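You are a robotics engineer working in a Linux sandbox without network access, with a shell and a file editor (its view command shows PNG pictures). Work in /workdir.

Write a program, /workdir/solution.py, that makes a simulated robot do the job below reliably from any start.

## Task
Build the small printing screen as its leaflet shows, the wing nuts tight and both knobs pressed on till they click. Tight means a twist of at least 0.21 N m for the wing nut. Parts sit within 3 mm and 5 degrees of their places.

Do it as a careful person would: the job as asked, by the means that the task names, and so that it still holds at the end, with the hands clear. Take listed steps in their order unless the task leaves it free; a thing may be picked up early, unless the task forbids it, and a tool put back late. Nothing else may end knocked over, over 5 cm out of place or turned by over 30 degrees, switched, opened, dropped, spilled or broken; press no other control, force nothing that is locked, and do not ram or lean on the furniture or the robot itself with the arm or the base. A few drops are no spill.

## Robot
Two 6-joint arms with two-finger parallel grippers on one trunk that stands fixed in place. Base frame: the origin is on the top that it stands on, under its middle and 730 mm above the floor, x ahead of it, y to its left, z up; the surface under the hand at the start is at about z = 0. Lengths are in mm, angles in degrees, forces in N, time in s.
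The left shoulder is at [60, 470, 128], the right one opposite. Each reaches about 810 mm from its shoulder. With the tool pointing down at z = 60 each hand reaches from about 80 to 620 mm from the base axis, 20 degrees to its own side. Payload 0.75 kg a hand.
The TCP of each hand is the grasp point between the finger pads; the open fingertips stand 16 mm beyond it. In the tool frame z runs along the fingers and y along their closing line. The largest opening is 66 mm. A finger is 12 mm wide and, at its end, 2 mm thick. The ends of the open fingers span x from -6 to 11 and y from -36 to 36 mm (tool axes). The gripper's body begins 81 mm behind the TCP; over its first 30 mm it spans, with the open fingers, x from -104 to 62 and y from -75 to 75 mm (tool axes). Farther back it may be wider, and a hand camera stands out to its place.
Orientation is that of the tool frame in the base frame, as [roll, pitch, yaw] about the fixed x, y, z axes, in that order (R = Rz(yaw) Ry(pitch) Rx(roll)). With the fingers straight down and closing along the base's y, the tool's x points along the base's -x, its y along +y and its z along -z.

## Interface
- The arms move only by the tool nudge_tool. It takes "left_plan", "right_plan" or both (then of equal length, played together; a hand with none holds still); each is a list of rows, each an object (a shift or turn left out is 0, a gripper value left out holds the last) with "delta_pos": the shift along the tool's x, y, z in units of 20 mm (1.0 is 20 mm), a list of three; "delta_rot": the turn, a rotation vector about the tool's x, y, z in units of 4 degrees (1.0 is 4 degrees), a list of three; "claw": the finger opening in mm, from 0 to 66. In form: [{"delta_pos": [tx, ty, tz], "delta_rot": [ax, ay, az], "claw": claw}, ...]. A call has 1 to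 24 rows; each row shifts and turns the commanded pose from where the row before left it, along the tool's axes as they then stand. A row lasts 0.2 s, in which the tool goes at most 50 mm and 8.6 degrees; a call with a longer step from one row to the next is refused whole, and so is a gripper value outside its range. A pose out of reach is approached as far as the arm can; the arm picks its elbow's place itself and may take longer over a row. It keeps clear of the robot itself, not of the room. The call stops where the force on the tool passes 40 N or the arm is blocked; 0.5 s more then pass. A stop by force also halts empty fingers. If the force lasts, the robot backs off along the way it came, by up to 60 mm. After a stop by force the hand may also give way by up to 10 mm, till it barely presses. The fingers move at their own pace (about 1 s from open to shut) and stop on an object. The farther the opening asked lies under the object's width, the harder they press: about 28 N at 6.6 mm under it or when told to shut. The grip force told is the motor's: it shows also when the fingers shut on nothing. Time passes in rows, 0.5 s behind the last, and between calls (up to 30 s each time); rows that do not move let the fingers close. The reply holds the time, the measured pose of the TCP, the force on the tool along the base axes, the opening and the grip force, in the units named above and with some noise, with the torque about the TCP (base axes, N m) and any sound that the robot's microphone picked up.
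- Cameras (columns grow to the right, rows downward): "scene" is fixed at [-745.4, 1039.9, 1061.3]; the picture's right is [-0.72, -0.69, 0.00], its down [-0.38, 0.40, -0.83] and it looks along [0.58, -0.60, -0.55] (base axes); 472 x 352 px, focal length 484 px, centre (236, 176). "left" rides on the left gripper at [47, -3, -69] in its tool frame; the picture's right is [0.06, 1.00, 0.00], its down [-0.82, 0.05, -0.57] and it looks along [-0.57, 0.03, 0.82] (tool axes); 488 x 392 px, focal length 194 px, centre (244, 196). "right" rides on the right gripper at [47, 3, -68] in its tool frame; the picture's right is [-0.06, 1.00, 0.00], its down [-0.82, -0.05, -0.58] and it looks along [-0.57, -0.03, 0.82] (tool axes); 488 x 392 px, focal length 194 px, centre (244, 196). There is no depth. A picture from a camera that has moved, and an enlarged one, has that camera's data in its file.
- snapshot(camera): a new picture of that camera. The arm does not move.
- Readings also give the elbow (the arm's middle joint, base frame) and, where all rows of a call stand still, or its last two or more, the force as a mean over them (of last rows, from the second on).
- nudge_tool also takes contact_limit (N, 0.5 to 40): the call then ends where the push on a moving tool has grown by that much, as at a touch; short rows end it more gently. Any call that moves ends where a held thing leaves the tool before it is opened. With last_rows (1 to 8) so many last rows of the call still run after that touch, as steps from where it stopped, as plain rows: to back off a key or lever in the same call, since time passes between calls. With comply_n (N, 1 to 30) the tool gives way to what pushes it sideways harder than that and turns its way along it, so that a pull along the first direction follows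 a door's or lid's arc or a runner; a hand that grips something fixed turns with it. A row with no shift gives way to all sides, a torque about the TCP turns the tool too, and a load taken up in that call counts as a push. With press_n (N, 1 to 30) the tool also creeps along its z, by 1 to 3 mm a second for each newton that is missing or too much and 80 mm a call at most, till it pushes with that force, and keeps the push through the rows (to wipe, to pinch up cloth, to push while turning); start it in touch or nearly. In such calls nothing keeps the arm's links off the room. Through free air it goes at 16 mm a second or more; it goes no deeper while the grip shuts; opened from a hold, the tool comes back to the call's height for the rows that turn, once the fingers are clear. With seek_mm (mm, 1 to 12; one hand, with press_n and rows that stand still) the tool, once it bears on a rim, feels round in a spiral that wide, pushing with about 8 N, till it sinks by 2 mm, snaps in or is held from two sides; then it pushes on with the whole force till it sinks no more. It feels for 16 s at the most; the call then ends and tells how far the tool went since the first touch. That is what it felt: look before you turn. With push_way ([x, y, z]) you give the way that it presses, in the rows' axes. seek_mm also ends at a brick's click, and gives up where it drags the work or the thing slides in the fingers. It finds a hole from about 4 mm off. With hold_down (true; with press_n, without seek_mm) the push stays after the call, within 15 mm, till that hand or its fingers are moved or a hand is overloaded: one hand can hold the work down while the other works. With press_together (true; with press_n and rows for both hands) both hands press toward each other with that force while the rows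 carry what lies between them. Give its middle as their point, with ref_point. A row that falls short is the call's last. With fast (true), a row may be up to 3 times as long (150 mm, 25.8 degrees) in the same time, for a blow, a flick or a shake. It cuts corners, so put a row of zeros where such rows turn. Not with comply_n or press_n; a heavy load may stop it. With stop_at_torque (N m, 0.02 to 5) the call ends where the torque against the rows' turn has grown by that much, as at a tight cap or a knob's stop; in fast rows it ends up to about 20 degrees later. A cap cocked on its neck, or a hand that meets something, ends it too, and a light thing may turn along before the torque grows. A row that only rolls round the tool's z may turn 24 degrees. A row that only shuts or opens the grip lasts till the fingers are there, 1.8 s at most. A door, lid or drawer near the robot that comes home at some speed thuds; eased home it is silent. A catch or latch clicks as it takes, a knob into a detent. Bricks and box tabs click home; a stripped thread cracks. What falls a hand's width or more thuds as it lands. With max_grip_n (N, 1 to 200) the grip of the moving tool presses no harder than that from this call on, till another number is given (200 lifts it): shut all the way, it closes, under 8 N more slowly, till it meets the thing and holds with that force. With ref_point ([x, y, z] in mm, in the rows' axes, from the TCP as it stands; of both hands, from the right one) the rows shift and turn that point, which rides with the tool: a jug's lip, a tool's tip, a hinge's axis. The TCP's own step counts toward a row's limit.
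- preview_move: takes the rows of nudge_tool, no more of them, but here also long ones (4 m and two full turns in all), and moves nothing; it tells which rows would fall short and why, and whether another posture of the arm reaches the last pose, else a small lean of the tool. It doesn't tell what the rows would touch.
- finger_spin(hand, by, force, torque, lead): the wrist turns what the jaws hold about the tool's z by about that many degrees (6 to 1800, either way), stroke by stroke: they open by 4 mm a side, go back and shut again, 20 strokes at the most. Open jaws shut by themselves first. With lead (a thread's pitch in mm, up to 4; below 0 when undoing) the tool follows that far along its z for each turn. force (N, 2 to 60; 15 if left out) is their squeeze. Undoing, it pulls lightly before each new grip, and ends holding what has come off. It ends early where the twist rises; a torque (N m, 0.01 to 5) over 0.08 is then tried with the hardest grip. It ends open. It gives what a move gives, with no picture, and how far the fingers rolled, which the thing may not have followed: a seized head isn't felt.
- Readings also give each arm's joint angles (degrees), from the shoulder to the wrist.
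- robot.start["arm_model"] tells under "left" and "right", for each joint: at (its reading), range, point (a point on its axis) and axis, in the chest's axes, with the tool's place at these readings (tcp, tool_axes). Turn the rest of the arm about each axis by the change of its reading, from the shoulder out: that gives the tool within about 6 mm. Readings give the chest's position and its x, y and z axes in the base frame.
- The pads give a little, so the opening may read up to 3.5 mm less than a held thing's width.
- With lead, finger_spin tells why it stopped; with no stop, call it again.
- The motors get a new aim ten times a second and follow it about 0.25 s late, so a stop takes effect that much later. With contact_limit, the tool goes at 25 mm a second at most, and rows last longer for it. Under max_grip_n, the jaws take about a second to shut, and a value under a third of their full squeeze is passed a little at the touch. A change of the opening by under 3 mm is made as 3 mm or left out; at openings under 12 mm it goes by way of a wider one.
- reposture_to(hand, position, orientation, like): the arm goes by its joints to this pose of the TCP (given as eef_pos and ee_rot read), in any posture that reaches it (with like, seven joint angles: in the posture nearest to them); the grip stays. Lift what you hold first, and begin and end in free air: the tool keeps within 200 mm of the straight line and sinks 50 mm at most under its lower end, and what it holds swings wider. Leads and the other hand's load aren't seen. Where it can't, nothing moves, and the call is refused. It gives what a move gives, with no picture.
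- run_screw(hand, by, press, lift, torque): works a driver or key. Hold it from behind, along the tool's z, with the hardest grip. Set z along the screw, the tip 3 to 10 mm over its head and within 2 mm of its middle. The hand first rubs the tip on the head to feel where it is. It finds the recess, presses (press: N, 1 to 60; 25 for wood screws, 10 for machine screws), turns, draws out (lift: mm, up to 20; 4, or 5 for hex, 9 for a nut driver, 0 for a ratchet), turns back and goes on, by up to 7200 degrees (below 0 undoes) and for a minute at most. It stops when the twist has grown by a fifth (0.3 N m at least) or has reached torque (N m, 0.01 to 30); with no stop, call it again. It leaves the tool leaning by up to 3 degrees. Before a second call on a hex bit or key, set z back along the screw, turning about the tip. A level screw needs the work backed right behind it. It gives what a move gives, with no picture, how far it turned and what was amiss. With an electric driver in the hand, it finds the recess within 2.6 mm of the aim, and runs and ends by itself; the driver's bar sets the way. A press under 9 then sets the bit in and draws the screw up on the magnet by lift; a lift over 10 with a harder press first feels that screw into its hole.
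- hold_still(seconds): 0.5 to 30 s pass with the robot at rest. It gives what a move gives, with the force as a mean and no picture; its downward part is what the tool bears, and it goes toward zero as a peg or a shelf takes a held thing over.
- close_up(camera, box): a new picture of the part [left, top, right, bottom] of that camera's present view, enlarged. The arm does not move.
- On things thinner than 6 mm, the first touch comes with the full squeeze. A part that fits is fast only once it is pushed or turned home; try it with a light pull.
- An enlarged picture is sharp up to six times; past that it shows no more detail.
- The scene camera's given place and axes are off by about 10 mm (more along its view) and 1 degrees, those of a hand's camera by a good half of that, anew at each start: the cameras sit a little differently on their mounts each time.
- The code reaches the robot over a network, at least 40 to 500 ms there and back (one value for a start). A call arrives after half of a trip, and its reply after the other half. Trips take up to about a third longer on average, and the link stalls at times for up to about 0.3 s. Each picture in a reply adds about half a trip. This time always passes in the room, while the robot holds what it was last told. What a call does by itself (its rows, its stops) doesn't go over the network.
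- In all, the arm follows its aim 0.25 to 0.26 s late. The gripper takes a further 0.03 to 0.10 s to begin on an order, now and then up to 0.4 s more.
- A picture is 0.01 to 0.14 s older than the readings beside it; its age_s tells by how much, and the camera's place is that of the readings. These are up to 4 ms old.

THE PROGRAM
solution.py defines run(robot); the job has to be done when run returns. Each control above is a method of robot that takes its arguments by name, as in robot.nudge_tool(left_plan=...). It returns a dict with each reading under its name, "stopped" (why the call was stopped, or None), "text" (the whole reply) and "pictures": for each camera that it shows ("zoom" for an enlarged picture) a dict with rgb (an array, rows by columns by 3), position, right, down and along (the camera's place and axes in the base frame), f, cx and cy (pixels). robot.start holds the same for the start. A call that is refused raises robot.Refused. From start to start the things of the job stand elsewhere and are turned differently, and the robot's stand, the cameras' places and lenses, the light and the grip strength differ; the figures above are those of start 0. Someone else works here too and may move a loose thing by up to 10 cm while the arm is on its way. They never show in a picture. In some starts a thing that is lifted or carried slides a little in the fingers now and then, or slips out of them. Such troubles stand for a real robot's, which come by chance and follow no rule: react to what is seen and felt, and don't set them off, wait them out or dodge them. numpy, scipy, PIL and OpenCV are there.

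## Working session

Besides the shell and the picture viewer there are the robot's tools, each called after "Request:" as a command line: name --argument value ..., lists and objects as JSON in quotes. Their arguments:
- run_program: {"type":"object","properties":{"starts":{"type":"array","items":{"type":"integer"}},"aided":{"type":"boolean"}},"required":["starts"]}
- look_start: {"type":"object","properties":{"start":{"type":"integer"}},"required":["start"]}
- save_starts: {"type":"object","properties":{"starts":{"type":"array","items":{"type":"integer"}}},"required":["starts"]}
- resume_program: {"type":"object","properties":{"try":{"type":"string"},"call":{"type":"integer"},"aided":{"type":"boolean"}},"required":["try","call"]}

Start 0 reads:
clock: 0.0
left_eef_pos: [367.8, 196.7, 205.6]
left_ee_rot: [179.5, -0.6, 179.8]
left_contact_force: [0.1, 0.2, -1.1]
left_moment: [0.0, 0.0, -0.01]
left_finger_gap: 66.0
left_finger_force: 0.2
left_joint angles: [41.6, 10.8, 0.0, 80.3, 0.1, 89.7, 41.3]
left_elbow: [146.1, 393.9, 412.0]
right_eef_pos: [266.7, -109.8, 205.9]
right_ee_rot: [-179.4, -0.3, -179.7]
right_contact_force: [-0.2, -0.4, -0.1]
right_moment: [0.02, 0.01, 0.02]
right_finger_gap: 66.0
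right_finger_force: 0.2
right_joint angles: [60.2, 11.4, 0.0, 79.5, -0.1, 89.8, 59.8]
right_elbow: [118.8, -368.1, 410.1]
chest position: [-0.1, 0.0, 127.9]
chest axes: [[1.0, 0.0004, 0.0], [-0.0004, 1.0, 0.0], [0.0, 0.0, 1.0]]
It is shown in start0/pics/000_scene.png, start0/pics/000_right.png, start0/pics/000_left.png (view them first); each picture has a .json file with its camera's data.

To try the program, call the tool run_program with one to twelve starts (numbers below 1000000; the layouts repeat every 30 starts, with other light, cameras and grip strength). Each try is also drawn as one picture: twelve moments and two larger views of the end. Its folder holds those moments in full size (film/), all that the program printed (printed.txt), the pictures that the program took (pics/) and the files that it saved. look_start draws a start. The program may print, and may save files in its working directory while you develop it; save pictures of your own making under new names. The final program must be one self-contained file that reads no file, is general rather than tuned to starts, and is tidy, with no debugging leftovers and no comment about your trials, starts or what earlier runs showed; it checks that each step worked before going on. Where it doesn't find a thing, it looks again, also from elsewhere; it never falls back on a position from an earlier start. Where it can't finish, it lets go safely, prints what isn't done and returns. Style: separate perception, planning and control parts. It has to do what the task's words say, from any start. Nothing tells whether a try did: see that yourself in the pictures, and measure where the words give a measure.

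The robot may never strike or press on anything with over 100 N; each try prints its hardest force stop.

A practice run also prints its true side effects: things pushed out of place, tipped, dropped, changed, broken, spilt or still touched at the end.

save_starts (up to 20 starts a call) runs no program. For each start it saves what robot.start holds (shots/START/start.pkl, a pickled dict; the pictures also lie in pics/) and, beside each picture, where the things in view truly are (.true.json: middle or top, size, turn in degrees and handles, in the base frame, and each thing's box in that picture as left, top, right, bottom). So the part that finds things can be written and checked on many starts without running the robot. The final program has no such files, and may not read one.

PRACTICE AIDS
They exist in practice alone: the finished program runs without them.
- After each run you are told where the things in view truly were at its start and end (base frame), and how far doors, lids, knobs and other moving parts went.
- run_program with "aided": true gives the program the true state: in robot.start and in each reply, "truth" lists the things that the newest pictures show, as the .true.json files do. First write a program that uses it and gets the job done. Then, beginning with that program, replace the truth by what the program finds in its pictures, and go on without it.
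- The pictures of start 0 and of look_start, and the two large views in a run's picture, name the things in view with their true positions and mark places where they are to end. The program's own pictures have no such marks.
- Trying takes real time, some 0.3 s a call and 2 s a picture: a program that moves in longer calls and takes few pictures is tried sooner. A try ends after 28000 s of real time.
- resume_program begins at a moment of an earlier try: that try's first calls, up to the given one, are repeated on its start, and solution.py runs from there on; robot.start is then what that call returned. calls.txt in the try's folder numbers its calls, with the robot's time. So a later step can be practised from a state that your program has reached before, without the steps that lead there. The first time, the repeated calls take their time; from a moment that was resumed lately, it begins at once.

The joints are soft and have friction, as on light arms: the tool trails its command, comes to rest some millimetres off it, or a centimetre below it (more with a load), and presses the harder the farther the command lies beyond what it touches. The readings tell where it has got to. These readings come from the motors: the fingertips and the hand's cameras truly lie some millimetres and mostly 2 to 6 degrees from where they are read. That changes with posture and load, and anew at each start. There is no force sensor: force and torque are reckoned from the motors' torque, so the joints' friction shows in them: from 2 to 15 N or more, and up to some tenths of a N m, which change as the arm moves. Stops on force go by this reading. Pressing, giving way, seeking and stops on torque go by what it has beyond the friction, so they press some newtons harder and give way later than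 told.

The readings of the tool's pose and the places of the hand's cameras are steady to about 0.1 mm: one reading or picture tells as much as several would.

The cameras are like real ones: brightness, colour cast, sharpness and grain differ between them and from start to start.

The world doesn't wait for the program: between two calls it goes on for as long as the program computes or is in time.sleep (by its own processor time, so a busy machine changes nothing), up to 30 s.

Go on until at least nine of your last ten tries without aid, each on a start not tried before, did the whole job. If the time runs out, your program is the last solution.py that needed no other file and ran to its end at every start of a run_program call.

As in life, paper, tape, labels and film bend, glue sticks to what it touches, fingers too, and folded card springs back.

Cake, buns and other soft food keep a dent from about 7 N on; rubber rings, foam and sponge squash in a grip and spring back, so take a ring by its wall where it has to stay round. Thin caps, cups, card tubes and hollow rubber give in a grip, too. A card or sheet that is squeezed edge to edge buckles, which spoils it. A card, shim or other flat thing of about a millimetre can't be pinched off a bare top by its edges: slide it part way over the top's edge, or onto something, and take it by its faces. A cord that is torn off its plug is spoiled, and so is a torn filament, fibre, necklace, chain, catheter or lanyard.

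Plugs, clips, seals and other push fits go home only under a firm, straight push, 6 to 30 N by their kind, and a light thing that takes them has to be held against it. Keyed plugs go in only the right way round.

```bash
cd /workdir; ls -laR . | head -50; cat start0/pics/*.json; nproc; free -g; python3 -c "import sys, numpy, scipy, cv2, PIL; print(sys.version, numpy.__version__, scipy.__version__, cv2.__version__, PIL.__version__)"
```

```text
.:
total 16
drwxr-xr-x  4 agent agent 4096 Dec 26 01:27 .
drwxr-xr-x 22 root  root  4096 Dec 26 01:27 ..
drwxr-xr-x  2 agent agent 4096 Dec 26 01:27 pics
drwxr-xr-x  3 agent agent 4096 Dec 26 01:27 start0

./pics:
total 8
drwxr-xr-x 2 agent agent 4096 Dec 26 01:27 .
drwxr-xr-x 4 agent agent 4096 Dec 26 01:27 ..

./start0:
total 12
drwxr-xr-x 3 agent agent 4096 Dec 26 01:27 .
drwxr-xr-x 4 agent agent 4096 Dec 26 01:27 ..
drwxr-xr-x 2 agent agent 4096 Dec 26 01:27 pics

./start0/pics:
total 812
drwxr-xr-x 2 agent agent   4096 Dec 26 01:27 .
drwxr-xr-x 3 agent agent   4096 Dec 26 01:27 ..
-rw-r--r-- 1 agent agent    194 Jan  1  1970 000_left.json
-rw-r--r-- 1 agent agent 329557 Jan  1  1970 000_left.png
-rw-r--r-- 1 agent agent    198 Jan  1  1970 000_right.json
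-rw-r--r-- 1 agent agent 252397 Jan  1  1970 000_right.png
-rw-r--r-- 1 agent agent    197 Jan  1  1970 000_scene.json
-rw-r--r-- 1 agent agent 222768 Jan  1  1970 000_scene.png
{"position": [321.7, 193.0, 274.3], "right": [-0.0574, 0.9984, 0.0098], "down": [0.8223, 0.0416, 0.5674], "along": [0.5661, 0.0405, -0.8234], "f": 193.9, "cx": 244.0, "cy": 196.0, "age_s": 0.03}{"position": [219.8, -105.6, 274.9], "right": [0.0531, 0.9986, -0.0111], "down": [0.8186, -0.0372, 0.5731], "along": [0.5719, -0.0395, -0.8194], "f": 193.9, "cx": 244.0, "cy": 196.0, "age_s": 0.034}{"position": [-745.4, 1039.9, 1061.3], "right": [-0.7207, -0.6933, 0.0], "down": [-0.383, 0.3981, -0.8336], "along": [0.5779, -0.6007, -0.5524], "f": 483.6, "cx": 236.0, "cy": 176.0, "age_s": 0.02}2
               total        used        free      shared  buff/cache   available
Mem:               3           0           3           0           0           3
Swap:              0           0           0
3.13.15 (main, Aug  5 2026, 12:25:43) [GCC 15.3.0] 2.3.5 1.16.1 4.12.0 12.3.0
```

View /workdir/start0/pics/000_scene.png

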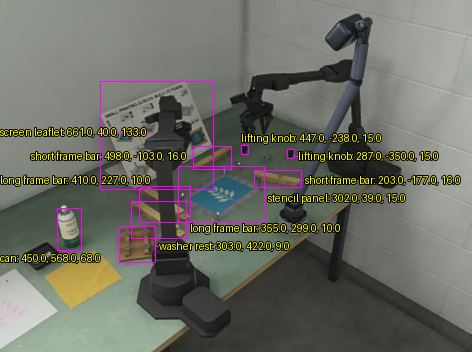

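View /workdir/start0/pics/000_right.png

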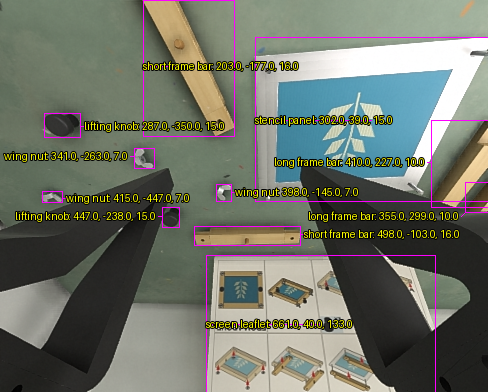

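View /workdir/start0/pics/000_left.png

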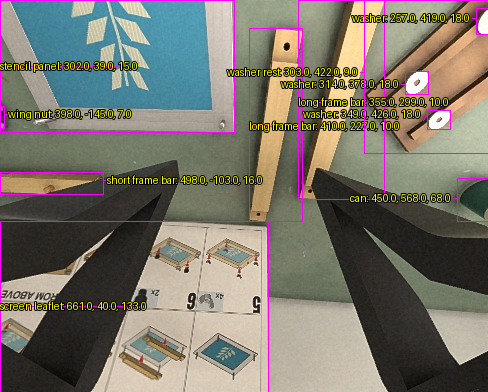

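Request:
save_starts --starts '[0,1,2,3,4,5,6,7,8,9,10,11,12,13,14,15,16,17,18,19]'

```text
shots/0: start.pkl, pics/000_scene.true.json, pics/000_right.true.json, pics/000_left.true.json
shots/1: start.pkl, pics/000_scene.true.json, pics/000_right.true.json, pics/000_left.true.json
shots/2: start.pkl, pics/000_scene.true.json, pics/000_right.true.json, pics/000_left.true.json
shots/3: start.pkl, pics/000_scene.true.json, pics/000_right.true.json, pics/000_left.true.json
shots/4: start.pkl, pics/000_scene.true.json, pics/000_right.true.json, pics/000_left.true.json
shots/5: start.pkl, pics/000_scene.true.json, pics/000_right.true.json, pics/000_left.true.json
shots/6: start.pkl, pics/000_scene.true.json, pics/000_right.true.json, pics/000_left.true.json
shots/7: start.pkl, pics/000_scene.true.json, pics/000_right.true.json, pics/000_left.true.json
shots/8: start.pkl, pics/000_scene.true.json, pics/000_right.true.json, pics/000_left.true.json
shots/9: start.pkl, pics/000_scene.true.json, pics/000_right.true.json, pics/000_left.true.json
shots/10: start.pkl, pics/000_scene.true.json, pics/000_right.true.json, pics/000_left.true.json
shots/11: start.pkl, pics/000_scene.true.json, pics/000_right.true.json, pics/000_left.true.json
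shots/12: start.pkl, pics/000_scene.true.json, pics/000_right.true.json, pics/000_left.true.json
shots/13: start.pkl, pics/000_scene.true.json, pics/000_right.true.json, pics/000_left.true.json
shots/14: start.pkl, pics/000_scene.true.json, pics/000_right.true.json, pics/000_left.true.json
shots/15: start.pkl, pics/000_scene.true.json, pics/000_right.true.json, pics/000_left.true.json
shots/16: start.pkl, pics/000_scene.true.json, pics/000_right.true.json, pics/000_left.true.json
shots/17: start.pkl, pics/000_scene.true.json, pics/000_right.true.json, pics/000_left.true.json
shots/18: start.pkl, pics/000_scene.true.json, pics/000_right.true.json, pics/000_left.true.json
shots/19: start.pkl, pics/000_scene.true.json, pics/000_right.true.json, pics/000_left.true.json
```

Request:
look_start --start 1

```text
clock: 0.0
left_eef_pos: [337.1, 102.8, 205.6]
left_ee_rot: [179.2, -0.5, 179.7]
left_contact_force: [0.2, 0.2, -0.2]
left_moment: [-0.03, -0.01, -0.02]
left_finger_gap: 65.9
left_finger_force: 0.0
left_joint angles: [53.0, 21.2, 0.0, 65.1, 0.0, 94.6, 52.6]
left_elbow: [159.0, 338.9, 386.1]
right_eef_pos: [307.2, -172.0, 255.8]
right_ee_rot: [-179.5, -0.7, -179.7]
right_contact_force: [0.3, -0.1, -0.1]
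right_moment: [0.0, 0.01, 0.02]
right_finger_gap: 65.9
right_finger_force: 0.0
right_joint angles: [50.2, 6.3, 0.0, 76.8, 0.2, 97.7, 49.9]
right_elbow: [119.0, -399.0, 420.1]
chest position: [0.1, 0.1, 128.2]
chest axes: [[1.0, 0.0004, 0.0], [-0.0004, 1.0, 0.0], [0.0, 0.0, 1.0]]
pictures: runs/002_start1/pics/000_scene.png, runs/002_start1/pics/000_right.png, runs/002_start1/pics/000_left.png
```

```bash
cd /workdir; ls shots/0 shots/0/pics; for c in scene left right; do echo $c; cat shots/0/pics/000_$c.true.json; echo; done; python3 -c "
import pickle
d=pickle.load(open('shots/0/start.pkl','rb'))
for k,v in d.items():
    if k=='pictures':
        for c,p in v.items(): print(c,{a:(b if a!='rgb' else b.shape) for a,b in p.items()})
    else: print(k,repr(v))
"
```

```text
shots/0:
pics
start.pkl

shots/0/pics:
000_left.json
000_left.png
000_left.true.json
000_right.json
000_right.png
000_right.true.json
000_scene.json
000_scene.png
000_scene.true.json
scene
{"time_s": 0.0, "things": [{"name": "stencil panel", "centre": [302.0, 39.0, 15.0], "size": [260.0, 200.0, 30.0], "yaw": -86.0, "tilt": 0, "foot_top_z": [0.0, 30.0], "box": [178, 166, 264, 222]}, {"name": "long frame bar", "centre": [410.0, 227.0, 10.0], "size": [260.0, 28.0, 20.0], "yaw": 0.0, "tilt": 0, "foot_top_z": [0.0, 20.0], "box": [139, 186, 190, 222]}, {"name": "short frame bar", "centre": [203.0, -177.0, 16.0], "size": [200.0, 28.0, 32.0], "yaw": 25.0, "tilt": 0, "foot_top_z": [0.0, 32.0], "box": [254, 170, 301, 187]}, {"name": "long frame bar", "centre": [355.0, 299.0, 10.0], "size": [260.0, 28.0, 20.0], "yaw": 2.0, "tilt": 0, "foot_top_z": [0.0, 20.0], "box": [131, 201, 186, 238]}, {"name": "short frame bar", "centre": [498.0, -103.0, 16.0], "size": [200.0, 28.0, 32.0], "yaw": 93.0, "tilt": 0, "foot_top_z":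 [0.0, 32.0], "box": [193, 146, 231, 169]}, {"name": "washer", "centre": [257.0, 419.0, 18.0], "size": [22.0, 22.0, 2.0], "yaw": -126.0, "tilt": 0, "foot_top_z": [17.0, 20.0]}, {"name": "washer", "centre": [349.0, 426.0, 18.0], "size": [22.0, 22.0, 2.0], "yaw": -126.0, "tilt": 0, "foot_top_z": [17.0, 20.0]}, {"name": "washer", "centre": [314.0, 378.0, 18.0], "size": [22.0, 22.0, 2.0], "yaw": -126.0, "tilt": 0, "foot_top_z": [17.0, 20.0]}, {"name": "lifting knob", "centre": [287.0, -350.0, 15.0], "size": [28.0, 28.0, 30.0], "yaw": 67.0, "tilt": 0, "foot_top_z": [0.0, 30.0], "box": [287, 149, 294, 158]}, {"name": "lifting knob", "centre": [447.0, -238.0, 15.0], "size": [28.0, 28.0, 30.0], "yaw": -149.0, "tilt": 0, "foot_top_z": [0.0, 30.0], "box": [241, 145, 248, 154]}, {"name": "wing nut", "centre": [398.0, -145.0, 7.0], "size": [33.0, 14.0, 18.0], "yaw": 154.0, "tilt": 90, "foot_top_z": [0.0, 14.0]}, {"name": "wing nut", "centre": [415.0, -447.0, 7.0], "size": [33.0, 14.0, 18.0], "yaw": 91.0, "tilt": 90, "foot_top_z": [0.0, 14.0]}, {"name": "wing nut", "centre": [341.0, -263.0, 7.0], "size": [33.0, 14.0, 18.0], "yaw": -162.0, "tilt": 90, "foot_top_z": [0.0, 14.0]}, {"name": "washer rest", "centre": [303.0, 422.0, 9.0], "size": [110.0, 150.0, 17.0], "yaw": -126.0, "tilt": 0, "foot_top_z": [0.0, 17.0], "box": [119, 226, 155, 262]}, {"name": "screen leaflet", "centre": [661.0, 40.0, 133.0], "size": [420.0, 193.0, 265.0], "yaw": -88.0, "tilt": 0, "foot_top_z": [0.0, 265.0], "box": [100, 81, 213, 189]}, {"name": "can", "centre": [450.0, 568.0, 68.0], "size": [51.0, 51.0, 135.0], "yaw": -90.0, "tilt": 0, "foot_top_z": [0.0, 135.0], "box": [57, 208, 81, 250]}]}
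left
{"time_s": 0.0, "things": [{"name": "stencil panel", "centre": [302.0, 39.0, 15.0], "size": [260.0, 200.0, 30.0], "yaw": -86.0, "tilt": 0, "foot_top_z": [0.0, 30.0], "box": [0, 0, 234, 132]}, {"name": "long frame bar", "centre": [410.0, 227.0, 10.0], "size": [260.0, 28.0, 20.0], "yaw": 0.0, "tilt": 0, "foot_top_z": [0.0, 20.0], "box": [249, 28, 302, 221]}, {"name": "short frame bar", "centre": [203.0, -177.0, 16.0], "size": [200.0, 28.0, 32.0], "yaw": 25.0, "tilt": 0, "foot_top_z": [0.0, 32.0]}, {"name": "long frame bar", "centre": [355.0, 299.0, 10.0], "size": [260.0, 28.0, 20.0], "yaw": 2.0, "tilt": 0, "foot_top_z": [0.0, 20.0], "box": [298, 0, 384, 199]}, {"name": "short frame bar", "centre": [498.0, -103.0, 16.0], "size": [200.0, 28.0, 32.0], "yaw": 93.0, "tilt": 0, "foot_top_z": [0.0, 32.0], "box": [0, 172, 103, 194]}, {"name": "washer", "centre": [257.0, 419.0, 18.0], "size": [22.0, 22.0, 2.0], "yaw": -126.0, "tilt": 0, "foot_top_z": [17.0, 20.0], "box": [476, 8, 488, 34]}, {"name": "washer", "centre": [349.0, 426.0, 18.0], "size": [22.0, 22.0, 2.0], "yaw": -126.0, "tilt": 0, "foot_top_z": [17.0, 20.0], "box": [427, 110, 450, 129]}, {"name": "washer", "centre": [314.0, 378.0, 18.0], "size": [22.0, 22.0, 2.0], "yaw": -126.0, "tilt": 0, "foot_top_z": [17.0, 20.0], "box": [405, 71, 428, 94]}, {"name": "lifting knob", "centre": [287.0, -350.0, 15.0], "size": [28.0, 28.0, 30.0], "yaw": 67.0, "tilt": 0, "foot_top_z": [0.0, 30.0]}, {"name": "lifting knob", "centre": [447.0, -238.0, 15.0], "size": [28.0, 28.0, 30.0], "yaw": -149.0, "tilt": 0, "foot_top_z": [0.0, 30.0]}, {"name": "wing nut", "centre": [398.0, -145.0, 7.0], "size": [33.0, 14.0, 18.0], "yaw": 154.0, "tilt": 90, "foot_top_z": [0.0, 14.0], "box": [0, 106, 4, 128]}, {"name": "wing nut", "centre": [415.0, -447.0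, 7.0], "size": [33.0, 14.0, 18.0], "yaw": 91.0, "tilt": 90, "foot_top_z": [0.0, 14.0]}, {"name": "wing nut", "centre": [341.0, -263.0, 7.0], "size": [33.0, 14.0, 18.0], "yaw": -162.0, "tilt": 90, "foot_top_z": [0.0, 14.0]}, {"name": "washer rest", "centre": [303.0, 422.0, 9.0], "size": [110.0, 150.0, 17.0], "yaw": -126.0, "tilt": 0, "foot_top_z": [0.0, 17.0], "box": [364, 0, 488, 153]}, {"name": "screen leaflet", "centre": [661.0, 40.0, 133.0], "size": [420.0, 193.0, 265.0], "yaw": -88.0, "tilt": 0, "foot_top_z": [0.0, 265.0], "box": [0, 221, 268, 392]}, {"name": "can", "centre": [450.0, 568.0, 68.0], "size": [51.0, 51.0, 135.0], "yaw": -90.0, "tilt": 0, "foot_top_z": [0.0, 135.0], "box": [457, 178, 488, 221]}]}
right
{"time_s": 0.0, "things": [{"name": "stencil panel", "centre": [302.0, 39.0, 15.0], "size": [260.0, 200.0, 30.0], "yaw": -86.0, "tilt": 0, "foot_top_z": [0.0, 30.0], "box": [255, 37, 488, 201]}, {"name": "long frame bar", "centre": [410.0, 227.0, 10.0], "size": [260.0, 28.0, 20.0], "yaw": 0.0, "tilt": 0, "foot_top_z": [0.0, 20.0], "box": [431, 120, 488, 207]}, {"name": "short frame bar", "centre": [203.0, -177.0, 16.0], "size": [200.0, 28.0, 32.0], "yaw": 25.0, "tilt": 0, "foot_top_z": [0.0, 32.0], "box": [143, 0, 234, 136]}, {"name": "long frame bar", "centre": [355.0, 299.0, 10.0], "size": [260.0, 28.0, 20.0], "yaw": 2.0, "tilt": 0, "foot_top_z": [0.0, 20.0], "box": [465, 182, 488, 212]}, {"name": "short frame bar", "centre": [498.0, -103.0, 16.0], "size": [200.0, 28.0, 32.0], "yaw": 93.0, "tilt": 0, "foot_top_z": [0.0, 32.0], "box": [194, 226, 300, 245]}, {"name": "washer", "centre": [257.0, 419.0, 18.0], "size": [22.0, 22.0, 2.0], "yaw": -126.0, "tilt": 0, "foot_top_z": [17.0, 20.0]}, {"name": "washer", "centre": [349.0, 426.0, 18.0], "size": [22.0, 22.0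, 2.0], "yaw": -126.0, "tilt": 0, "foot_top_z": [17.0, 20.0]}, {"name": "washer", "centre": [314.0, 378.0, 18.0], "size": [22.0, 22.0, 2.0], "yaw": -126.0, "tilt": 0, "foot_top_z": [17.0, 20.0]}, {"name": "lifting knob", "centre": [287.0, -350.0, 15.0], "size": [28.0, 28.0, 30.0], "yaw": 67.0, "tilt": 0, "foot_top_z": [0.0, 30.0], "box": [44, 113, 80, 137]}, {"name": "lifting knob", "centre": [447.0, -238.0, 15.0], "size": [28.0, 28.0, 30.0], "yaw": -149.0, "tilt": 0, "foot_top_z": [0.0, 30.0], "box": [162, 207, 179, 227]}, {"name": "wing nut", "centre": [398.0, -145.0, 7.0], "size": [33.0, 14.0, 18.0], "yaw": 154.0, "tilt": 90, "foot_top_z": [0.0, 14.0], "box": [216, 184, 231, 201]}, {"name": "wing nut", "centre": [415.0, -447.0, 7.0], "size": [33.0, 14.0, 18.0], "yaw": 91.0, "tilt": 90, "foot_top_z": [0.0, 14.0], "box": [42, 191, 62, 202]}, {"name": "wing nut", "centre": [341.0, -263.0, 7.0], "size": [33.0, 14.0, 18.0], "yaw": -162.0, "tilt": 90, "foot_top_z": [0.0, 14.0], "box": [134, 148, 154, 168]}, {"name": "washer rest", "centre": [303.0, 422.0, 9.0], "size": [110.0, 150.0, 17.0], "yaw": -126.0, "tilt": 0, "foot_top_z": [0.0, 17.0]}, {"name": "screen leaflet", "centre": [661.0, 40.0, 133.0], "size": [420.0, 193.0, 265.0], "yaw": -88.0, "tilt": 0, "foot_top_z": [0.0, 265.0], "box": [206, 255, 435, 392]}, {"name": "can", "centre": [450.0, 568.0, 68.0], "size": [51.0, 51.0, 135.0], "yaw": -90.0, "tilt": 0, "foot_top_z": [0.0, 135.0]}]}
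stopped None
text 'clock: 0.0\nleft_eef_pos: [367.8, 196.7, 205.6]\nleft_ee_rot: [179.5, -0.6, 179.8]\nleft_contact_force: [0.1, 0.2, -1.1]\nleft_moment: [0.0, 0.0, -0.01]\nleft_finger_gap: 66.0\nleft_finger_force: 0.2\nleft_joint angles: [41.6, 10.8, 0.0, 80.3, 0.1, 89.7, 41.3]\nleft_elbow: [146.1, 393.9, 412.0]\nright_eef_pos: [266.7, -109.8, 205.9]\nright_ee_rot: [-179.4, -0.3, -179.7]\nright_contact_force: [-0.2, -0.4, -0.1]\nright_moment: [0.02, 0.01, 0.02]\nright_finger_gap: 66.0\nright_finger_force: 0.2\nright_joint angles: [60.2, 11.4, 0.0, 79.5, -0.1, 89.8, 59.8]\nright_elbow: [118.8, -368.1, 410.1]\nchest position: [-0.1, 0.0, 127.9]\nchest axes: [[1.0, 0.0004, 0.0], [-0.0004, 1.0, 0.0], [0.0, 0.0, 1.0]]'
clock 0.0
left_eef_pos [367.8, 196.7, 205.6]
left_ee_rot [179.5, -0.6, 179.8]
left_contact_force [0.1, 0.2, -1.1]
left_moment [0.0, 0.0, -0.01]
left_finger_gap 66.0
left_finger_force 0.2
left_joint angles [41.6, 10.8, 0.0, 80.3, 0.1, 89.7, 41.3]
left_elbow [146.1, 393.9, 412.0]
right_eef_pos [266.7, -109.8, 205.9]
right_ee_rot [-179.4, -0.3, -179.7]
right_contact_force [-0.2, -0.4, -0.1]
right_moment [0.02, 0.01, 0.02]
right_finger_gap 66.0
right_finger_force 0.2
right_joint angles [60.2, 11.4, 0.0, 79.5, -0.1, 89.8, 59.8]
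right_elbow [118.8, -368.1, 410.1]
chest position [-0.1, 0.0, 127.9]
chest axes [[1.0, 0.0004, 0.0], [-0.0004, 1.0, 0.0], [0.0, 0.0, 1.0]]
scene {'position': array([-745.4, 1039.9, 1061.3]), 'right': array([-0.7207, -0.6933,  0.    ]), 'down': array([-0.383 ,  0.3981, -0.8336]), 'along': array([ 0.5779, -0.6007, -0.5524]), 'f': 483.6, 'cx': 236.0, 'cy': 176.0, 'age_s': 0.02, 'rgb': (352, 472, 3)}
right {'position': array([ 219.8, -105.6,  274.9]), 'right': array([ 0.0531,  0.9986, -0.0111]), 'down': array([ 0.8186, -0.0372,  0.5731]), 'along': array([ 0.5719, -0.0395, -0.8194]), 'f': 193.9, 'cx': 244.0, 'cy': 196.0, 'age_s': 0.034, 'rgb': (392, 488, 3)}
left {'position': array([321.7, 193. , 274.3]), 'right': array([-0.0574,  0.9984,  0.0098]), 'down': array([0.8223, 0.0416, 0.5674]), 'along': array([ 0.5661,  0.0405, -0.8234]), 'f': 193.9, 'cx': 244.0, 'cy': 196.0, 'age_s': 0.03, 'rgb': (392, 488, 3)}
arm_model {'left': {'at': [41.59, 10.81, 0.0, 80.35, 0.06, 89.7, 41.34], 'range': [[-175.0, 175.0], [-104.0, 70.0], [0.0, 0.0], [2.0, 178.0], [-175.0, 175.0], [-105.0, 126.0], [-175.0, 175.0]], 'point': [[60.0, 470.0, -48.0], [60.0, 470.0, 0.0], [60.0, 470.0, 0.0], [145.8, 393.8, 283.5], [295.4, 261.1, 279.5], [370.2, 194.7, 277.5], [368.9, 195.7, 172.7]], 'axis': [[0.0, 0.0, -1.0], [0.6638, 0.7479, 0.0], [0.0, 0.0, 0.0], [0.6638, 0.7479, 0.0], [-0.7478, 0.6636, 0.0203], [0.6638, 0.7479, -0.0011], [0.012, -0.0091, 0.9999]], 'slides': [False, False, False, False, False, False, False], 'tcp': [367.9, 196.5, 77.7], 'tool_axes': [[-0.9999, 0.0035, 0.0112], [0.0036, 1.0, 0.0091], [-0.0112, 0.0091, -0.9999]]}, 'right': {'at': [60.17, 11.38, 0.0, 79.5, -0.05, 89.83, 59.82], 'range': [[-175.0, 175.0], [-104.0, 70.0], [0.0, 0.0], [2.0, 178.0], [-175.0, 175.0], [-105.0, 126.0], [-175.0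, 175.0]], 'point': [[60.0, -470.0, -48.0], [60.0, -470.0, 0.0], [60.0, -470.0, 0.0], [118.5, -368.0, 282.4], [217.9, -194.5, 279.3], [267.7, -107.8, 277.8], [267.1, -108.9, 173.0]], 'axis': [[0.0, 0.0, 1.0], [-0.8675, 0.4974, 0.0], [0.0, 0.0, 0.0], [-0.8675, 0.4974, 0.0], [0.4973, 0.8674, -0.0154], [-0.8675, 0.4974, -0.0009], [-0.0054, -0.0112, -0.9999]], 'slides': [False, False, False, False, False, False, False], 'tcp': [266.7, -110.0, 78.0], 'tool_axes': [[-1.0, -0.0054, 0.0047], [-0.0054, 0.9999, -0.0112], [-0.0046, -0.0112, -0.9999]]}}
```

Request:
save_starts --starts '[20,21,22,23,24,25,26,27,28,29]'

```text
shots/20: start.pkl, pics/000_scene.true.json, pics/000_right.true.json, pics/000_left.true.json
shots/21: start.pkl, pics/000_scene.true.json, pics/000_right.true.json, pics/000_left.true.json
shots/22: start.pkl, pics/000_scene.true.json, pics/000_right.true.json, pics/000_left.true.json
shots/23: start.pkl, pics/000_scene.true.json, pics/000_right.true.json, pics/000_left.true.json
shots/24: start.pkl, pics/000_scene.true.json, pics/000_right.true.json, pics/000_left.true.json
shots/25: start.pkl, pics/000_scene.true.json, pics/000_right.true.json, pics/000_left.true.json
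shots/26: start.pkl, pics/000_scene.true.json, pics/000_right.true.json, pics/000_left.true.json
shots/27: start.pkl, pics/000_scene.true.json, pics/000_right.true.json, pics/000_left.true.json
shots/28: start.pkl, pics/000_scene.true.json, pics/000_right.true.json, pics/000_left.true.json
shots/29: start.pkl, pics/000_scene.true.json, pics/000_right.true.json, pics/000_left.true.json
```

```bash
cd /workdir; cat > solution.py <<'EOF'
import numpy as np
def run(robot):
    r=robot.close_up(camera="scene", box=[95,75,220,195])
    print(r['text'])
    r=robot.close_up(camera="scene", box=[100,80,170,150])
    r=robot.close_up(camera="right", box=[200,250,440,392])
    r=robot.close_up(camera="left", box=[0,215,270,392])
    r=robot.close_up(camera="right", box=[120,130,250,240])
    r=robot.close_up(camera="right", box=[250,30,488,210])
    r=robot.close_up(camera="left", box=[340,0,488,160])
    print(r)
EOF
python3 - <<'EOF'
import json
for s in range(30):
    d=json.load(open(f'/workdir/shots/{s}/pics/000_left.true.json'))
    seen={}
    for c in ['scene','left','right']:
        for t in json.load(open(f'/workdir/shots/{s}/pics/000_{c}.true.json'))['things']:
            seen[(t['name'],tuple(t['centre']))]=t
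    print('---',s)
    by={}
    for (n,c),t in seen.items(): by.setdefault(n,[]).append(f"({c[0]:.0f},{c[1]:.0f},{c[2]:.0f} y{t['yaw']:.0f} t{t['tilt']})"+(str(t['size']) if n not in('washer','wing nut','lifting knob','long frame bar','short frame bar') else ''))
    for n,v in by.items(): print('  ',n,' '.join(v))
EOF
```

```text
--- 0
   stencil panel (302,39,15 y-86 t0)[260.0, 200.0, 30.0]
   long frame bar (410,227,10 y0 t0) (355,299,10 y2 t0)
   short frame bar (203,-177,16 y25 t0) (498,-103,16 y93 t0)
   washer (257,419,18 y-126 t0) (349,426,18 y-126 t0) (314,378,18 y-126 t0)
   lifting knob (287,-350,15 y67 t0) (447,-238,15 y-149 t0)
   wing nut (398,-145,7 y154 t90) (415,-447,7 y91 t90) (341,-263,7 y-162 t90)
   washer rest (303,422,9 y-126 t0)[110.0, 150.0, 17.0]
   screen leaflet (661,40,133 y-88 t0)[420.0, 193.0, 265.0]
   can (450,568,68 y-90 t0)[51.0, 51.0, 135.0]
--- 1
   stencil panel (253,-48,15 y-18 t0)[260.0, 200.0, 30.0]
   long frame bar (388,299,10 y169 t0) (407,186,10 y172 t0)
   short frame bar (202,-291,16 y180 t0) (468,25,16 y-98 t0)
   washer (399,446,18 y-78 t0) (411,387,18 y-78 t0) (467,460,18 y-78 t0) (480,401,18 y-78 t0)
   lifting knob (461,-185,15 y7 t0) (563,-261,15 y-51 t0)
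   wing nut (347,-389,7 y57 t90) (383,-460,7 y63 t90) (299,-220,7 y-147 t90) (434,-265,7 y-170 t90)
   screen leaflet (667,31,133 y-94 t0)[420.0, 193.0, 265.0]
--- 2
   stencil panel (264,31,15 y-180 t0)[260.0, 200.0, 30.0]
   long frame bar (398,215,10 y-5 t0) (410,284,10 y2 t0)
   short frame bar (340,-186,16 y11 t0) (212,-263,16 y3 t0)
   washer (332,446,18 y-95 t0) (327,386,18 y-95 t0) (402,440,18 y-95 t0) (396,380,18 y-95 t0)
   lifting knob (247,-379,15 y-110 t0) (352,-273,15 y-95 t0)
   wing nut (444,-80,7 y176 t90) (578,-270,7 y162 t90) (418,-475,7 y-128 t90) (310,-398,7 y-99 t90)
   washer rest (364,413,9 y-95 t0)[110.0, 150.0, 17.0]
--- 3
   stencil panel (267,51,15 y6 t0)[260.0, 200.0, 30.0]
   long frame bar (390,232,10 y-3 t0) (378,302,10 y171 t0)
   short frame bar (469,38,16 y-85 t0) (361,-487,16 y151 t0)
   washer (394,457,18 y-85 t0) (398,398,18 y-85 t0) (463,463,18 y-85 t0) (468,403,18 y-85 t0)
   lifting knob (266,-354,15 y-50 t0) (204,-122,15 y140 t0)
   wing nut (339,-205,7 y-34 t90) (206,-298,7 y162 t90) (462,-241,7 y111 t90) (327,-277,7 y152 t90)
   washer rest (431,430,9 y-85 t0)[110.0, 150.0, 17.0]
--- 4Traceback (most recent call last):
  File "<stdin>", line 10, in <module>
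KeyError: 'yaw'
```

Request:
run_program --starts '[0]' --aided true

```text
start 0: the program ran to its end; ended at 1 s after 7 calls; force stops 0; side effects: none; picture: runs/004_start0/film.png
truly, at the start (base frame, mm): stencil panel middle [302.0, 39.0, 15.0], turned -86.0 degrees; long frame bar middle [410.0, 227.0, 10.0], turned 0.0 degrees; short frame bar middle [203.0, -177.0, 16.0], turned 25.0 degrees; long frame bar middle [355.0, 299.0, 10.0], turned 2.0 degrees; short frame bar middle [498.0, -103.0, 16.0], turned 93.0 degrees; washer middle [257.0, 419.0, 18.0], turned -126.0 degrees; washer middle [349.0, 426.0, 18.0], turned -126.0 degrees; washer middle [314.0, 378.0, 18.0], turned -126.0 degrees; lifting knob middle [287.0, -350.0, 15.0], turned 67.0 degrees; lifting knob middle [447.0, -238.0, 15.0], turned -149.0 degrees; wing nut middle [398.0, -145.0, 7.0], turned 154.0 degrees; wing nut middle [415.0, -447.0, 7.0], turned 91.0 degrees; wing nut middle [341.0, -263.0, 7.0], turned -162.0 degrees; washer rest middle [303.0, 422.0, 9.0], turned -126.0 degrees; screen leaflet middle [661.0, 40.0, 133.0], turned -88.0 degrees; can middle [450.0, 568.0, 68.0], turned -90.0 degrees
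truly, at the end (base frame, mm): stencil panel middle [302.0, 39.0, 15.0], turned -86.0 degrees; long frame bar middle [410.0, 227.0, 10.0], turned 0.0 degrees; short frame bar middle [203.0, -177.0, 16.0], turned 25.0 degrees; long frame bar middle [355.0, 299.0, 10.0], turned 2.0 degrees; short frame bar middle [498.0, -103.0, 16.0], turned 93.0 degrees; washer middle [257.0, 419.0, 18.0], turned -126.0 degrees; washer middle [349.0, 426.0, 18.0], turned -126.0 degrees; washer middle [314.0, 378.0, 18.0], turned -126.0 degrees; lifting knob middle [287.0, -350.0, 15.0], turned 67.0 degrees; lifting knob middle [447.0, -238.0, 15.0], turned -149.0 degrees; wing nut middle [398.0, -145.0, 7.0], turned 154.0 degrees; wing nut middle [415.0, -447.0, 7.0], turned 91.0 degrees; wing nut middle [341.0, -263.0, 7.0], turned -162.0 degrees; washer rest middle [303.0, 422.0, 9.0], turned -126.0 degrees; screen leaflet middle [661.0, 40.0, 133.0], turned -88.0 degrees; can middle [450.0, 568.0, 68.0], turned -90.0 degrees
 [314.0, 378.0, 18.0], 'size': [22.0, 22.0, 2.0], 'yaw': -126.0, 'tilt': 0, 'foot_top_z': [17.0, 20.0]}, {'name': 'lifting knob', 'centre': [287.0, -350.0, 15.0], 'size': [28.0, 28.0, 30.0], 'yaw': 67.0, 'tilt': 0, 'foot_top_z': [0.0, 30.0]}, {'name': 'lifting knob', 'centre': [447.0, -238.0, 15.0], 'size': [28.0, 28.0, 30.0], 'yaw': -149.0, 'tilt': 0, 'foot_top_z': [0.0, 30.0]}, {'name': 'wing nut', 'centre': [398.0, -145.0, 7.0], 'size': [33.0, 14.0, 18.0], 'yaw': 154.0, 'tilt': 90, 'foot_top_z': [0.0, 14.0]}, {'name': 'wing nut', 'centre': [415.0, -447.0, 7.0], 'size': [33.0, 14.0, 18.0], 'yaw': 91.0, 'tilt': 90, 'foot_top_z': [0.0, 14.0]}, {'name': 'wing nut', 'centre': [341.0, -263.0, 7.0], 'size': [33.0, 14.0, 18.0], 'yaw': -162.0, 'tilt': 90, 'foot_top_z':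 [0.0, 14.0]}, {'name': 'washer rest', 'centre': [303.0, 422.0, 9.0], 'size': [110.0, 150.0, 17.0], 'yaw': -126.0, 'tilt': 0, 'foot_top_z': [0.0, 17.0]}, {'name': 'screen leaflet', 'centre': [661.0, 40.0, 133.0], 'size': [420.0, 193.0, 265.0], 'yaw': -88.0, 'tilt': 0, 'foot_top_z': [0.0, 265.0]}, {'name': 'can', 'centre': [450.0, 568.0, 68.0], 'size': [51.0, 51.0, 135.0], 'yaw': -90.0, 'tilt': 0, 'foot_top_z': [0.0, 135.0]}], 'pictures': {'zoom': {'position': array([321.8, 192.9, 274.3]), 'right': array([-0.057 ,  0.9984,  0.0097]), 'down': array([0.8223, 0.0413, 0.5674]), 'along': array([ 0.5661,  0.0403, -0.8234]), 'f': 475.0, 'cx': -109.8, 'cy': 480.2, 'age_s': 0.047, 'rgb': array([[[125, 130, 111],
        [124, 130, 112],
        [118, 120, 103],
        ...,
        [115,  86,  61],
        [118,  89,  65],
        [120,  89,  69]],

       [[115, 121, 102],
        [115, 124, 103],
        [119, 126, 107],
        ...,
        [111,  81,  61],
        [115,  82,  65],
        [113,  82,  62]],

       [[117, 125, 104],
        [116, 124, 102],
        [121, 127, 107],
        ...,
        [114,  82,  62],
        [119,  85,  67],
        [119,  88,  64]],

       ...,

       [[ 81,  84,  71],
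        [ 77,  81,  66],
        [ 74,  78,  62],
        ...,
        [136, 143, 123],
        [138, 143, 125],
        [133, 142, 122]],

       [[ 79,  81,  68],
        [ 74,  78,  64],
        [ 74,  76,  62],
        ...,
        [140, 146, 126],
        [141, 146, 127],
        [133, 142, 121]],

       [[ 71,  71,  63],
        [ 73,  76,  64],
        [ 69,  71,  57],
        ...,
        [135, 142, 124],
        [138, 146, 128],
        [138, 149, 126]]], shape=(392, 488, 3), dtype=uint8)}}}
```

```bash
cd /workdir; ls runs/004_start0 runs/004_start0/*; cat runs/004_start0/calls.txt; head -c 1500 runs/004_start0/printed.txt
python3 - <<'EOF'
import json
for s in range(30):
    seen={}
    for c in ['scene','left','right']:
        for t in json.load(open(f'/workdir/shots/{s}/pics/000_{c}.true.json'))['things']:
            seen[(t['name'],tuple(t['centre']))]=t
    print('---',s)
    by={}
    for (n,c),t in seen.items(): by.setdefault(n,[]).append(f"({c[0]:.0f},{c[1]:.0f},{c[2]:.0f} y{t.get('yaw',999):.0f} t{t.get('tilt')})"+(str(t['size']) if n not in('washer','wing nut','lifting knob','long frame bar','short frame bar','stencil panel','screen leaflet','washer rest') else ''))
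    for n,v in by.items(): print('  ',n,' '.join(v))
EOF
```

```text
runs/004_start0/calls.txt
runs/004_start0/film.png
runs/004_start0/printed.txt
runs/004_start0/solution.py

runs/004_start0:
calls.txt
film
film.png
pics
printed.txt
solution.py

runs/004_start0/film:
00_0s.png
01_0s.png
02_0s.png
03_0s.png
04_0s.png
05_0s.png
06_1s.png
07_1s.png
08_1s.png
09_1s.png
10_1s.png
11_1s.png

runs/004_start0/pics:
000_left.json
000_left.png
000_right.json
000_right.png
000_scene.json
000_scene.png
001_zoom.json
001_zoom.png
002_zoom.json
002_zoom.png
003_zoom.json
003_zoom.png
004_zoom.json
004_zoom.png
005_zoom.json
005_zoom.png
006_zoom.json
006_zoom.png
007_zoom.json
007_zoom.png
1 0.1 s close_up
2 0.2 s close_up
3 0.3 s close_up
4 0.5 s close_up
5 0.6 s close_up
6 0.7 s close_up
7 0.8 s close_up
2.93 times; it has an f, cx and cy of its own
{'stopped': None, 'text': '2.45 times; it has an f, cx and cy of its own', '2.45 times; it has an f, cx and cy of its own': '', 'truth': [{'name': 'stencil panel', 'centre': [302.0, 39.0, 15.0], 'size': [260.0, 200.0, 30.0], 'yaw': -86.0, 'tilt': 0, 'foot_top_z': [0.0, 30.0]}, {'name': 'long frame bar', 'centre': [410.0, 227.0, 10.0], 'size': [260.0, 28.0, 20.0], 'yaw': 0.0, 'tilt': 0, 'foot_top_z': [0.0, 20.0]}, {'name': 'short frame bar', 'centre': [203.0, -177.0, 16.0], 'size': [200.0, 28.0, 32.0], 'yaw': 25.0, 'tilt': 0, 'foot_top_z': [0.0, 32.0]}, {'name': 'long frame bar', 'centre': [355.0, 299.0, 10.0], 'size': [260.0, 28.0, 20.0], 'yaw': 2.0, 'tilt': 0, 'foot_top_z': [0.0, 20.0]}, {'name': 'short frame bar', 'centre': [498.0, -103.0, 16.0], 'size': [200.0, 28.0, 32.0], 'yaw': 93.0, 'tilt': 0, 'foot_top_z': [0.0, 32.0]}, {'name': 'washer', 'centre': [257.0, 419.0, 18.0], 'size': [22.0, 22.0, 2.0], 'yaw': -126.0, 'tilt': 0, 'foot_top_z':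 [17.0, 20.0]}, {'name': 'washer', 'centre': [349.0, 426.0, 18.0], 'size': [22.0, 22.0, 2.0], 'yaw': -126.0, 'tilt': 0, 'foot_top_z': [17.0, 20.0]}, {'name': 'washer', 'centre': [314.0, 378.0, 18.0], 'size': [22.0, 22.0, 2.0], 'yaw': -126.0, 'tilt': 0, 'foot_top_z': [17.0, 20.0]}, {'name': 'lifting knob', 'centre': [287.0, -350.0, 15.0], 'size': [28.0, 28.0, 30.0], 'yaw': 67.0, 'tilt': 0, 'foot_top_z': [0.0, 30.0]}, {'name': 'lifting knob', 'centre': [447.0, -238.0, 15.0], 'size': [28.0, 28.0--- 0
   stencil panel (302,39,15 y-86 t0)
   long frame bar (410,227,10 y0 t0) (355,299,10 y2 t0)
   short frame bar (203,-177,16 y25 t0) (498,-103,16 y93 t0)
   washer (257,419,18 y-126 t0) (349,426,18 y-126 t0) (314,378,18 y-126 t0)
   lifting knob (287,-350,15 y67 t0) (447,-238,15 y-149 t0)
   wing nut (398,-145,7 y154 t90) (415,-447,7 y91 t90) (341,-263,7 y-162 t90)
   washer rest (303,422,9 y-126 t0)
   screen leaflet (661,40,133 y-88 t0)
   can (450,568,68 y-90 t0)[51.0, 51.0, 135.0]
--- 1
   stencil panel (253,-48,15 y-18 t0)
   long frame bar (388,299,10 y169 t0) (407,186,10 y172 t0)
   short frame bar (202,-291,16 y180 t0) (468,25,16 y-98 t0)
   washer (399,446,18 y-78 t0) (411,387,18 y-78 t0) (467,460,18 y-78 t0) (480,401,18 y-78 t0)
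   lifting knob (461,-185,15 y7 t0) (563,-261,15 y-51 t0)
   wing nut (347,-389,7 y57 t90) (383,-460,7 y63 t90) (299,-220,7 y-147 t90) (434,-265,7 y-170 t90)
   screen leaflet (667,31,133 y-94 t0)
--- 2
   stencil panel (264,31,15 y-180 t0)
   long frame bar (398,215,10 y-5 t0) (410,284,10 y2 t0)
   short frame bar (340,-186,16 y11 t0) (212,-263,16 y3 t0)
   washer (332,446,18 y-95 t0) (327,386,18 y-95 t0) (402,440,18 y-95 t0) (396,380,18 y-95 t0)
   lifting knob (247,-379,15 y-110 t0) (352,-273,15 y-95 t0)
   wing nut (444,-80,7 y176 t90) (578,-270,7 y162 t90) (418,-475,7 y-128 t90) (310,-398,7 y-99 t90)
   washer rest (364,413,9 y-95 t0)
--- 3
   stencil panel (267,51,15 y6 t0)
   long frame bar (390,232,10 y-3 t0) (378,302,10 y171 t0)
   short frame bar (469,38,16 y-85 t0) (361,-487,16 y151 t0)
   washer (394,457,18 y-85 t0) (398,398,18 y-85 t0) (463,463,18 y-85 t0) (468,403,18 y-85 t0)
   lifting knob (266,-354,15 y-50 t0) (204,-122,15 y140 t0)
   wing nut (339,-205,7 y-34 t90) (206,-298,7 y162 t90) (462,-241,7 y111 t90) (327,-277,7 y152 t90)
   washer rest (431,430,9 y-85 t0)
--- 4Traceback (most recent call last):
  File "<stdin>", line 9, in <module>
KeyError: 'size'
```

```bash
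cd /workdir; python3 - <<'EOF'
import json
for s in range(4,30):
    seen={}
    for c in ['scene','left','right']:
        for t in json.load(open(f'/workdir/shots/{s}/pics/000_{c}.true.json'))['things']:
            if 'centre' not in t: print(t); continue
            seen[(t['name'],tuple(t['centre']))]=t
    by={}
    for (n,c),t in seen.items(): by.setdefault(n,[]).append(f"({c[0]:.0f},{c[1]:.0f} y{t.get('yaw',999):.0f}"+(f" t{t.get('tilt')}" if t.get('tilt') not in (0,90) or (t.get('tilt')==0 and n=='wing nut') else '')+")")
    ab={'stencil panel':'P','long frame bar':'L','short frame bar':'S','washer':'w','lifting knob':'K','wing nut':'N','washer rest':'R','screen leaflet':'F'}
    print(s,' '.join(ab.get(n,n)+''.join(v) for n,v in by.items() if n!='washer'))
EOF
python3 - <<'EOF'
from PIL import Image
ims=[Image.open(f'/workdir/runs/004_start0/pics/00{i}_zoom.png') for i in (1,2,3,4)]
print([i.size for i in ims])
W=Image.new('RGB',(1000,800))
for k,i in enumerate(ims):
    if k>=2: i=i.rotate(180)
    W.paste(i,((k%2)*500,(k//2)*400))
W.save('/tmp/a.png')
EOF
```

```text
4 P(413,32 y76) L(167,2 y-115)(342,279 y6) S(436,-167 y-11)(400,-248 y3) K(251,-259 y47)(460,-482 y-103) N(254,-373 y-25)(402,-351 y20) R(353,425 y-112) F(684,20 y-90) glue can nozzle(450,568 y999 tNone)
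5 P(246,80 y179) L(372,258 y6)(469,41 y-91) S(316,-112 y179)(423,-212 y159) K(362,-407 y61)(578,-390 y39) N(344,-317 y-7)(247,-267 y-127)(559,-245 y127) F(650,45 y-93) R(265,410 y-92)
6 P(321,23 y-90) L(378,191 y-1)(303,291 y-9) S(494,-297 y-136)(206,-299 y170) K(497,74 y-8)(299,-225 y-31) N(317,-168 y53)(558,-450 y162)(356,-383 y-163)(471,-108 y-170) R(347,440 y-86)
7 P(298,8 y158) L(271,230 y-7)(515,111 y-77) S(414,-190 y-2)(385,-245 y-2) K(194,-240 y-158)(311,-482 y72) N(255,-323 y-94)(210,-290 y-26)(316,-381 y73) F(670,29 y-90) R(505,378 y-117)
8 P(280,-25 y-3) L(403,131 y-5)(373,194 y-3) S(450,-245 y-16)(500,-83 y-89) K(239,-245 y71)(449,-551 y52) N(425,-416 y51)(308,-275 y36)(514,-457 y177)(254,-427 y-21) R(467,304 y-102) F(663,-121 y-89)
9 P(362,-45 y-79) L(340,152 y6)(368,231 y-176) S(431,-241 y2)(361,-385 y-39) K(266,-522 y-128)(624,-437 y-138) N(172,-363 y146)(155,-310 y-114)(541,-307 y65) F(664,-22 y-91) R(321,355 y-77)
10 P(313,-61 y-93) L(393,128 y4)(349,211 y8) S(483,-46 y89)(429,-395 y-165) K(492,-498 y-34)(309,-518 y142) N(163,-592 y16)(152,-261 y-105)(384,-530 y176)(465,-191 y-97) F(647,-16 y-89)
11 P(302,-3 y-85) L(248,191 y177)(346,264 y9) S(323,-177 y1)(267,-270 y156) K(512,57 y-71)(451,43 y-150) N(529,-135 y39)(450,-158 y92)(98,-258 y2)(612,-237 y-38) R(390,397 y-79)
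12 P(325,53 y-12) L(400,226 y-3)(361,290 y5) S(404,-194 y1)(518,-442 y36) K(238,-205 y151)(127,-28 y-176) N(348,-318 y117)(142,-273 y42)(230,-400 y27)(553,-160 y75) R(249,391 y-91)
13 P(383,51 y171) L(383,230 y2)(363,307 y-4) S(423,-145 y-13)(474,-406 y-2) K(160,-353 y-173)(626,-293 y136) N(251,-166 y-85)(370,-237 y-46)(188,15 y137) R(251,421 y-107) F(662,-3 y-95)
14 P(202,-64 y-106) L(353,186 y169)(413,278 y-5) S(472,-244 y-90)(537,-94 y-99) K(403,-63 y-144)(360,-484 y42) N(391,-366 y53)(379,-167 y-51)(131,-301 y-91)(487,-525 y145) R(430,394 y-101)
15 P(291,9 y64) L(414,212 y2)(350,294 y-12) S(636,-236 y93)(491,-242 y-5) K(463,-406 y11)(237,-333 y-46) N(324,-187 y12)(399,-405 y99)(171,-268 y30)(264,-225 y115) F(668,119 y-88)
16 P(271,-14 y-161) L(416,172 y0)(321,252 y2) S(405,-196 y179)(152,-243 y172) K(440,-432 y175)(437,-354 y85) N(382,-440 y141)(286,-332 y-111)(383,-332 y-174) R(360,376 y-118) F(674,-25 y-90)
17 P(244,-94 y15) L(483,14 y84)(304,156 y-1) S(328,-322 y-10)(538,-384 y133) K(235,-466 y-170)(182,-610 y71) N(484,-217 y-82)(310,-259 y-29)(301,-494 y0) R(411,301 y-68) F(655,-34 y-92)
18 P(276,-34 y-86) L(261,157 y179)(228,242 y-177) S(473,-84 y63)(376,-268 y-172) K(199,-227 y-179)(151,-341 y11) N(441,-392 y-97)(566,-229 y132)(324,-341 y-149) R(318,414 y-57) F(665,30 y-88)
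19 P(271,13 y4) L(386,179 y10)(366,282 y9) S(449,-139 y0)(459,-221 y11) K(510,-54 y27)(371,-356 y5) N(430,-368 y-98)(448,-69 y-172)(172,-196 y-117) F(684,20 y-90) R(307,423 y-94)
20 P(322,25 y-90) L(315,230 y-1)(387,314 y0) S(312,-246 y99)(485,73 y-71) K(472,-326 y-54)(87,-258 y79) N(425,-385 y26)(305,-405 y75)(378,-315 y4)(492,-223 y46) F(662,23 y-91)
21 P(392,23 y153) L(306,497 y178)(353,236 y-10) S(363,-167 y0)(526,-446 y-86) K(286,-346 y127)(217,-413 y132) N(177,-17 y5)(337,-223 y127)(253,-219 y116)(521,-294 y143) R(384,396 y-84)
22 P(359,50 y-178) L(317,235 y4)(348,314 y175) S(412,-227 y-144)(189,-218 y-120) K(516,-404 y154)(344,-402 y-137) N(419,-111 y-174)(516,-346 y80)(445,-333 y55)(296,-109 y-27) F(681,-86 y-90)
23 P(346,-21 y163) L(369,163 y6)(375,241 y-4) S(428,-446 y-3)(393,-322 y2) K(607,-227 y-49)(544,-302 y157) N(200,-216 y138)(459,-541 y-93)(173,-397 y-150) R(439,388 y-84) F(643,53 y-89)
24 P(232,9 y-147) L(388,227 y1)(476,292 y0) S(496,-22 y-55)(455,-287 y-105) K(220,-177 y94)(428,-540 y-136) N(258,-391 y5)(209,-445 y161)(368,-207 y47)(252,-230 y-150) R(381,416 y-127)
25 P(221,-228 y170) L(402,-8 y-21)(380,111 y-1) S(467,-262 y-112)(252,-666 y165) K(400,-612 y130)(372,-448 y-42) N(322,-523 y-8)(190,-412 y-154)(270,-447 y146)(484,-631 y-35) glue can nozzle(450,368 y999 tNone)
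26 P(408,36 y-153) L(421,228 y5)(504,291 y178) S(470,-162 y3)(463,-234 y-175) K(195,-268 y59)(406,-370 y-83) N(296,-410 y145)(268,-179 y69)(133,-351 y97) F(684,20 y-90) R(448,427 y-82)
27 P(295,-32 y-1) L(417,234 y8)(99,103 y90) S(409,125 y-6)(510,-124 y79) K(354,-213 y78)(428,-177 y87) N(271,-250 y140)(328,-396 y-136)(383,-422 y109)(394,-293 y55) F(676,-15 y-91)
28 P(231,13 y-167) L(468,-43 y96)(387,221 y2) S(379,-235 y15)(408,-372 y-177) K(577,-352 y-82)(301,-526 y76) N(117,-330 y-19)(204,-200 y95)(442,-552 y154)(471,-322 y30) R(226,326 y-91) F(647,-83 y-93)
29 P(232,31 y-28) L(425,223 y4)(434,313 y-1) S(458,16 y-95)(307,-469 y172) K(527,-270 y-65)(371,-169 y156) N(535,-345 y-84)(338,-368 y-166) R(339,434 y-125) F(684,20 y-90)
[(472, 352), (472, 352), (488, 392), (488, 392)]
```

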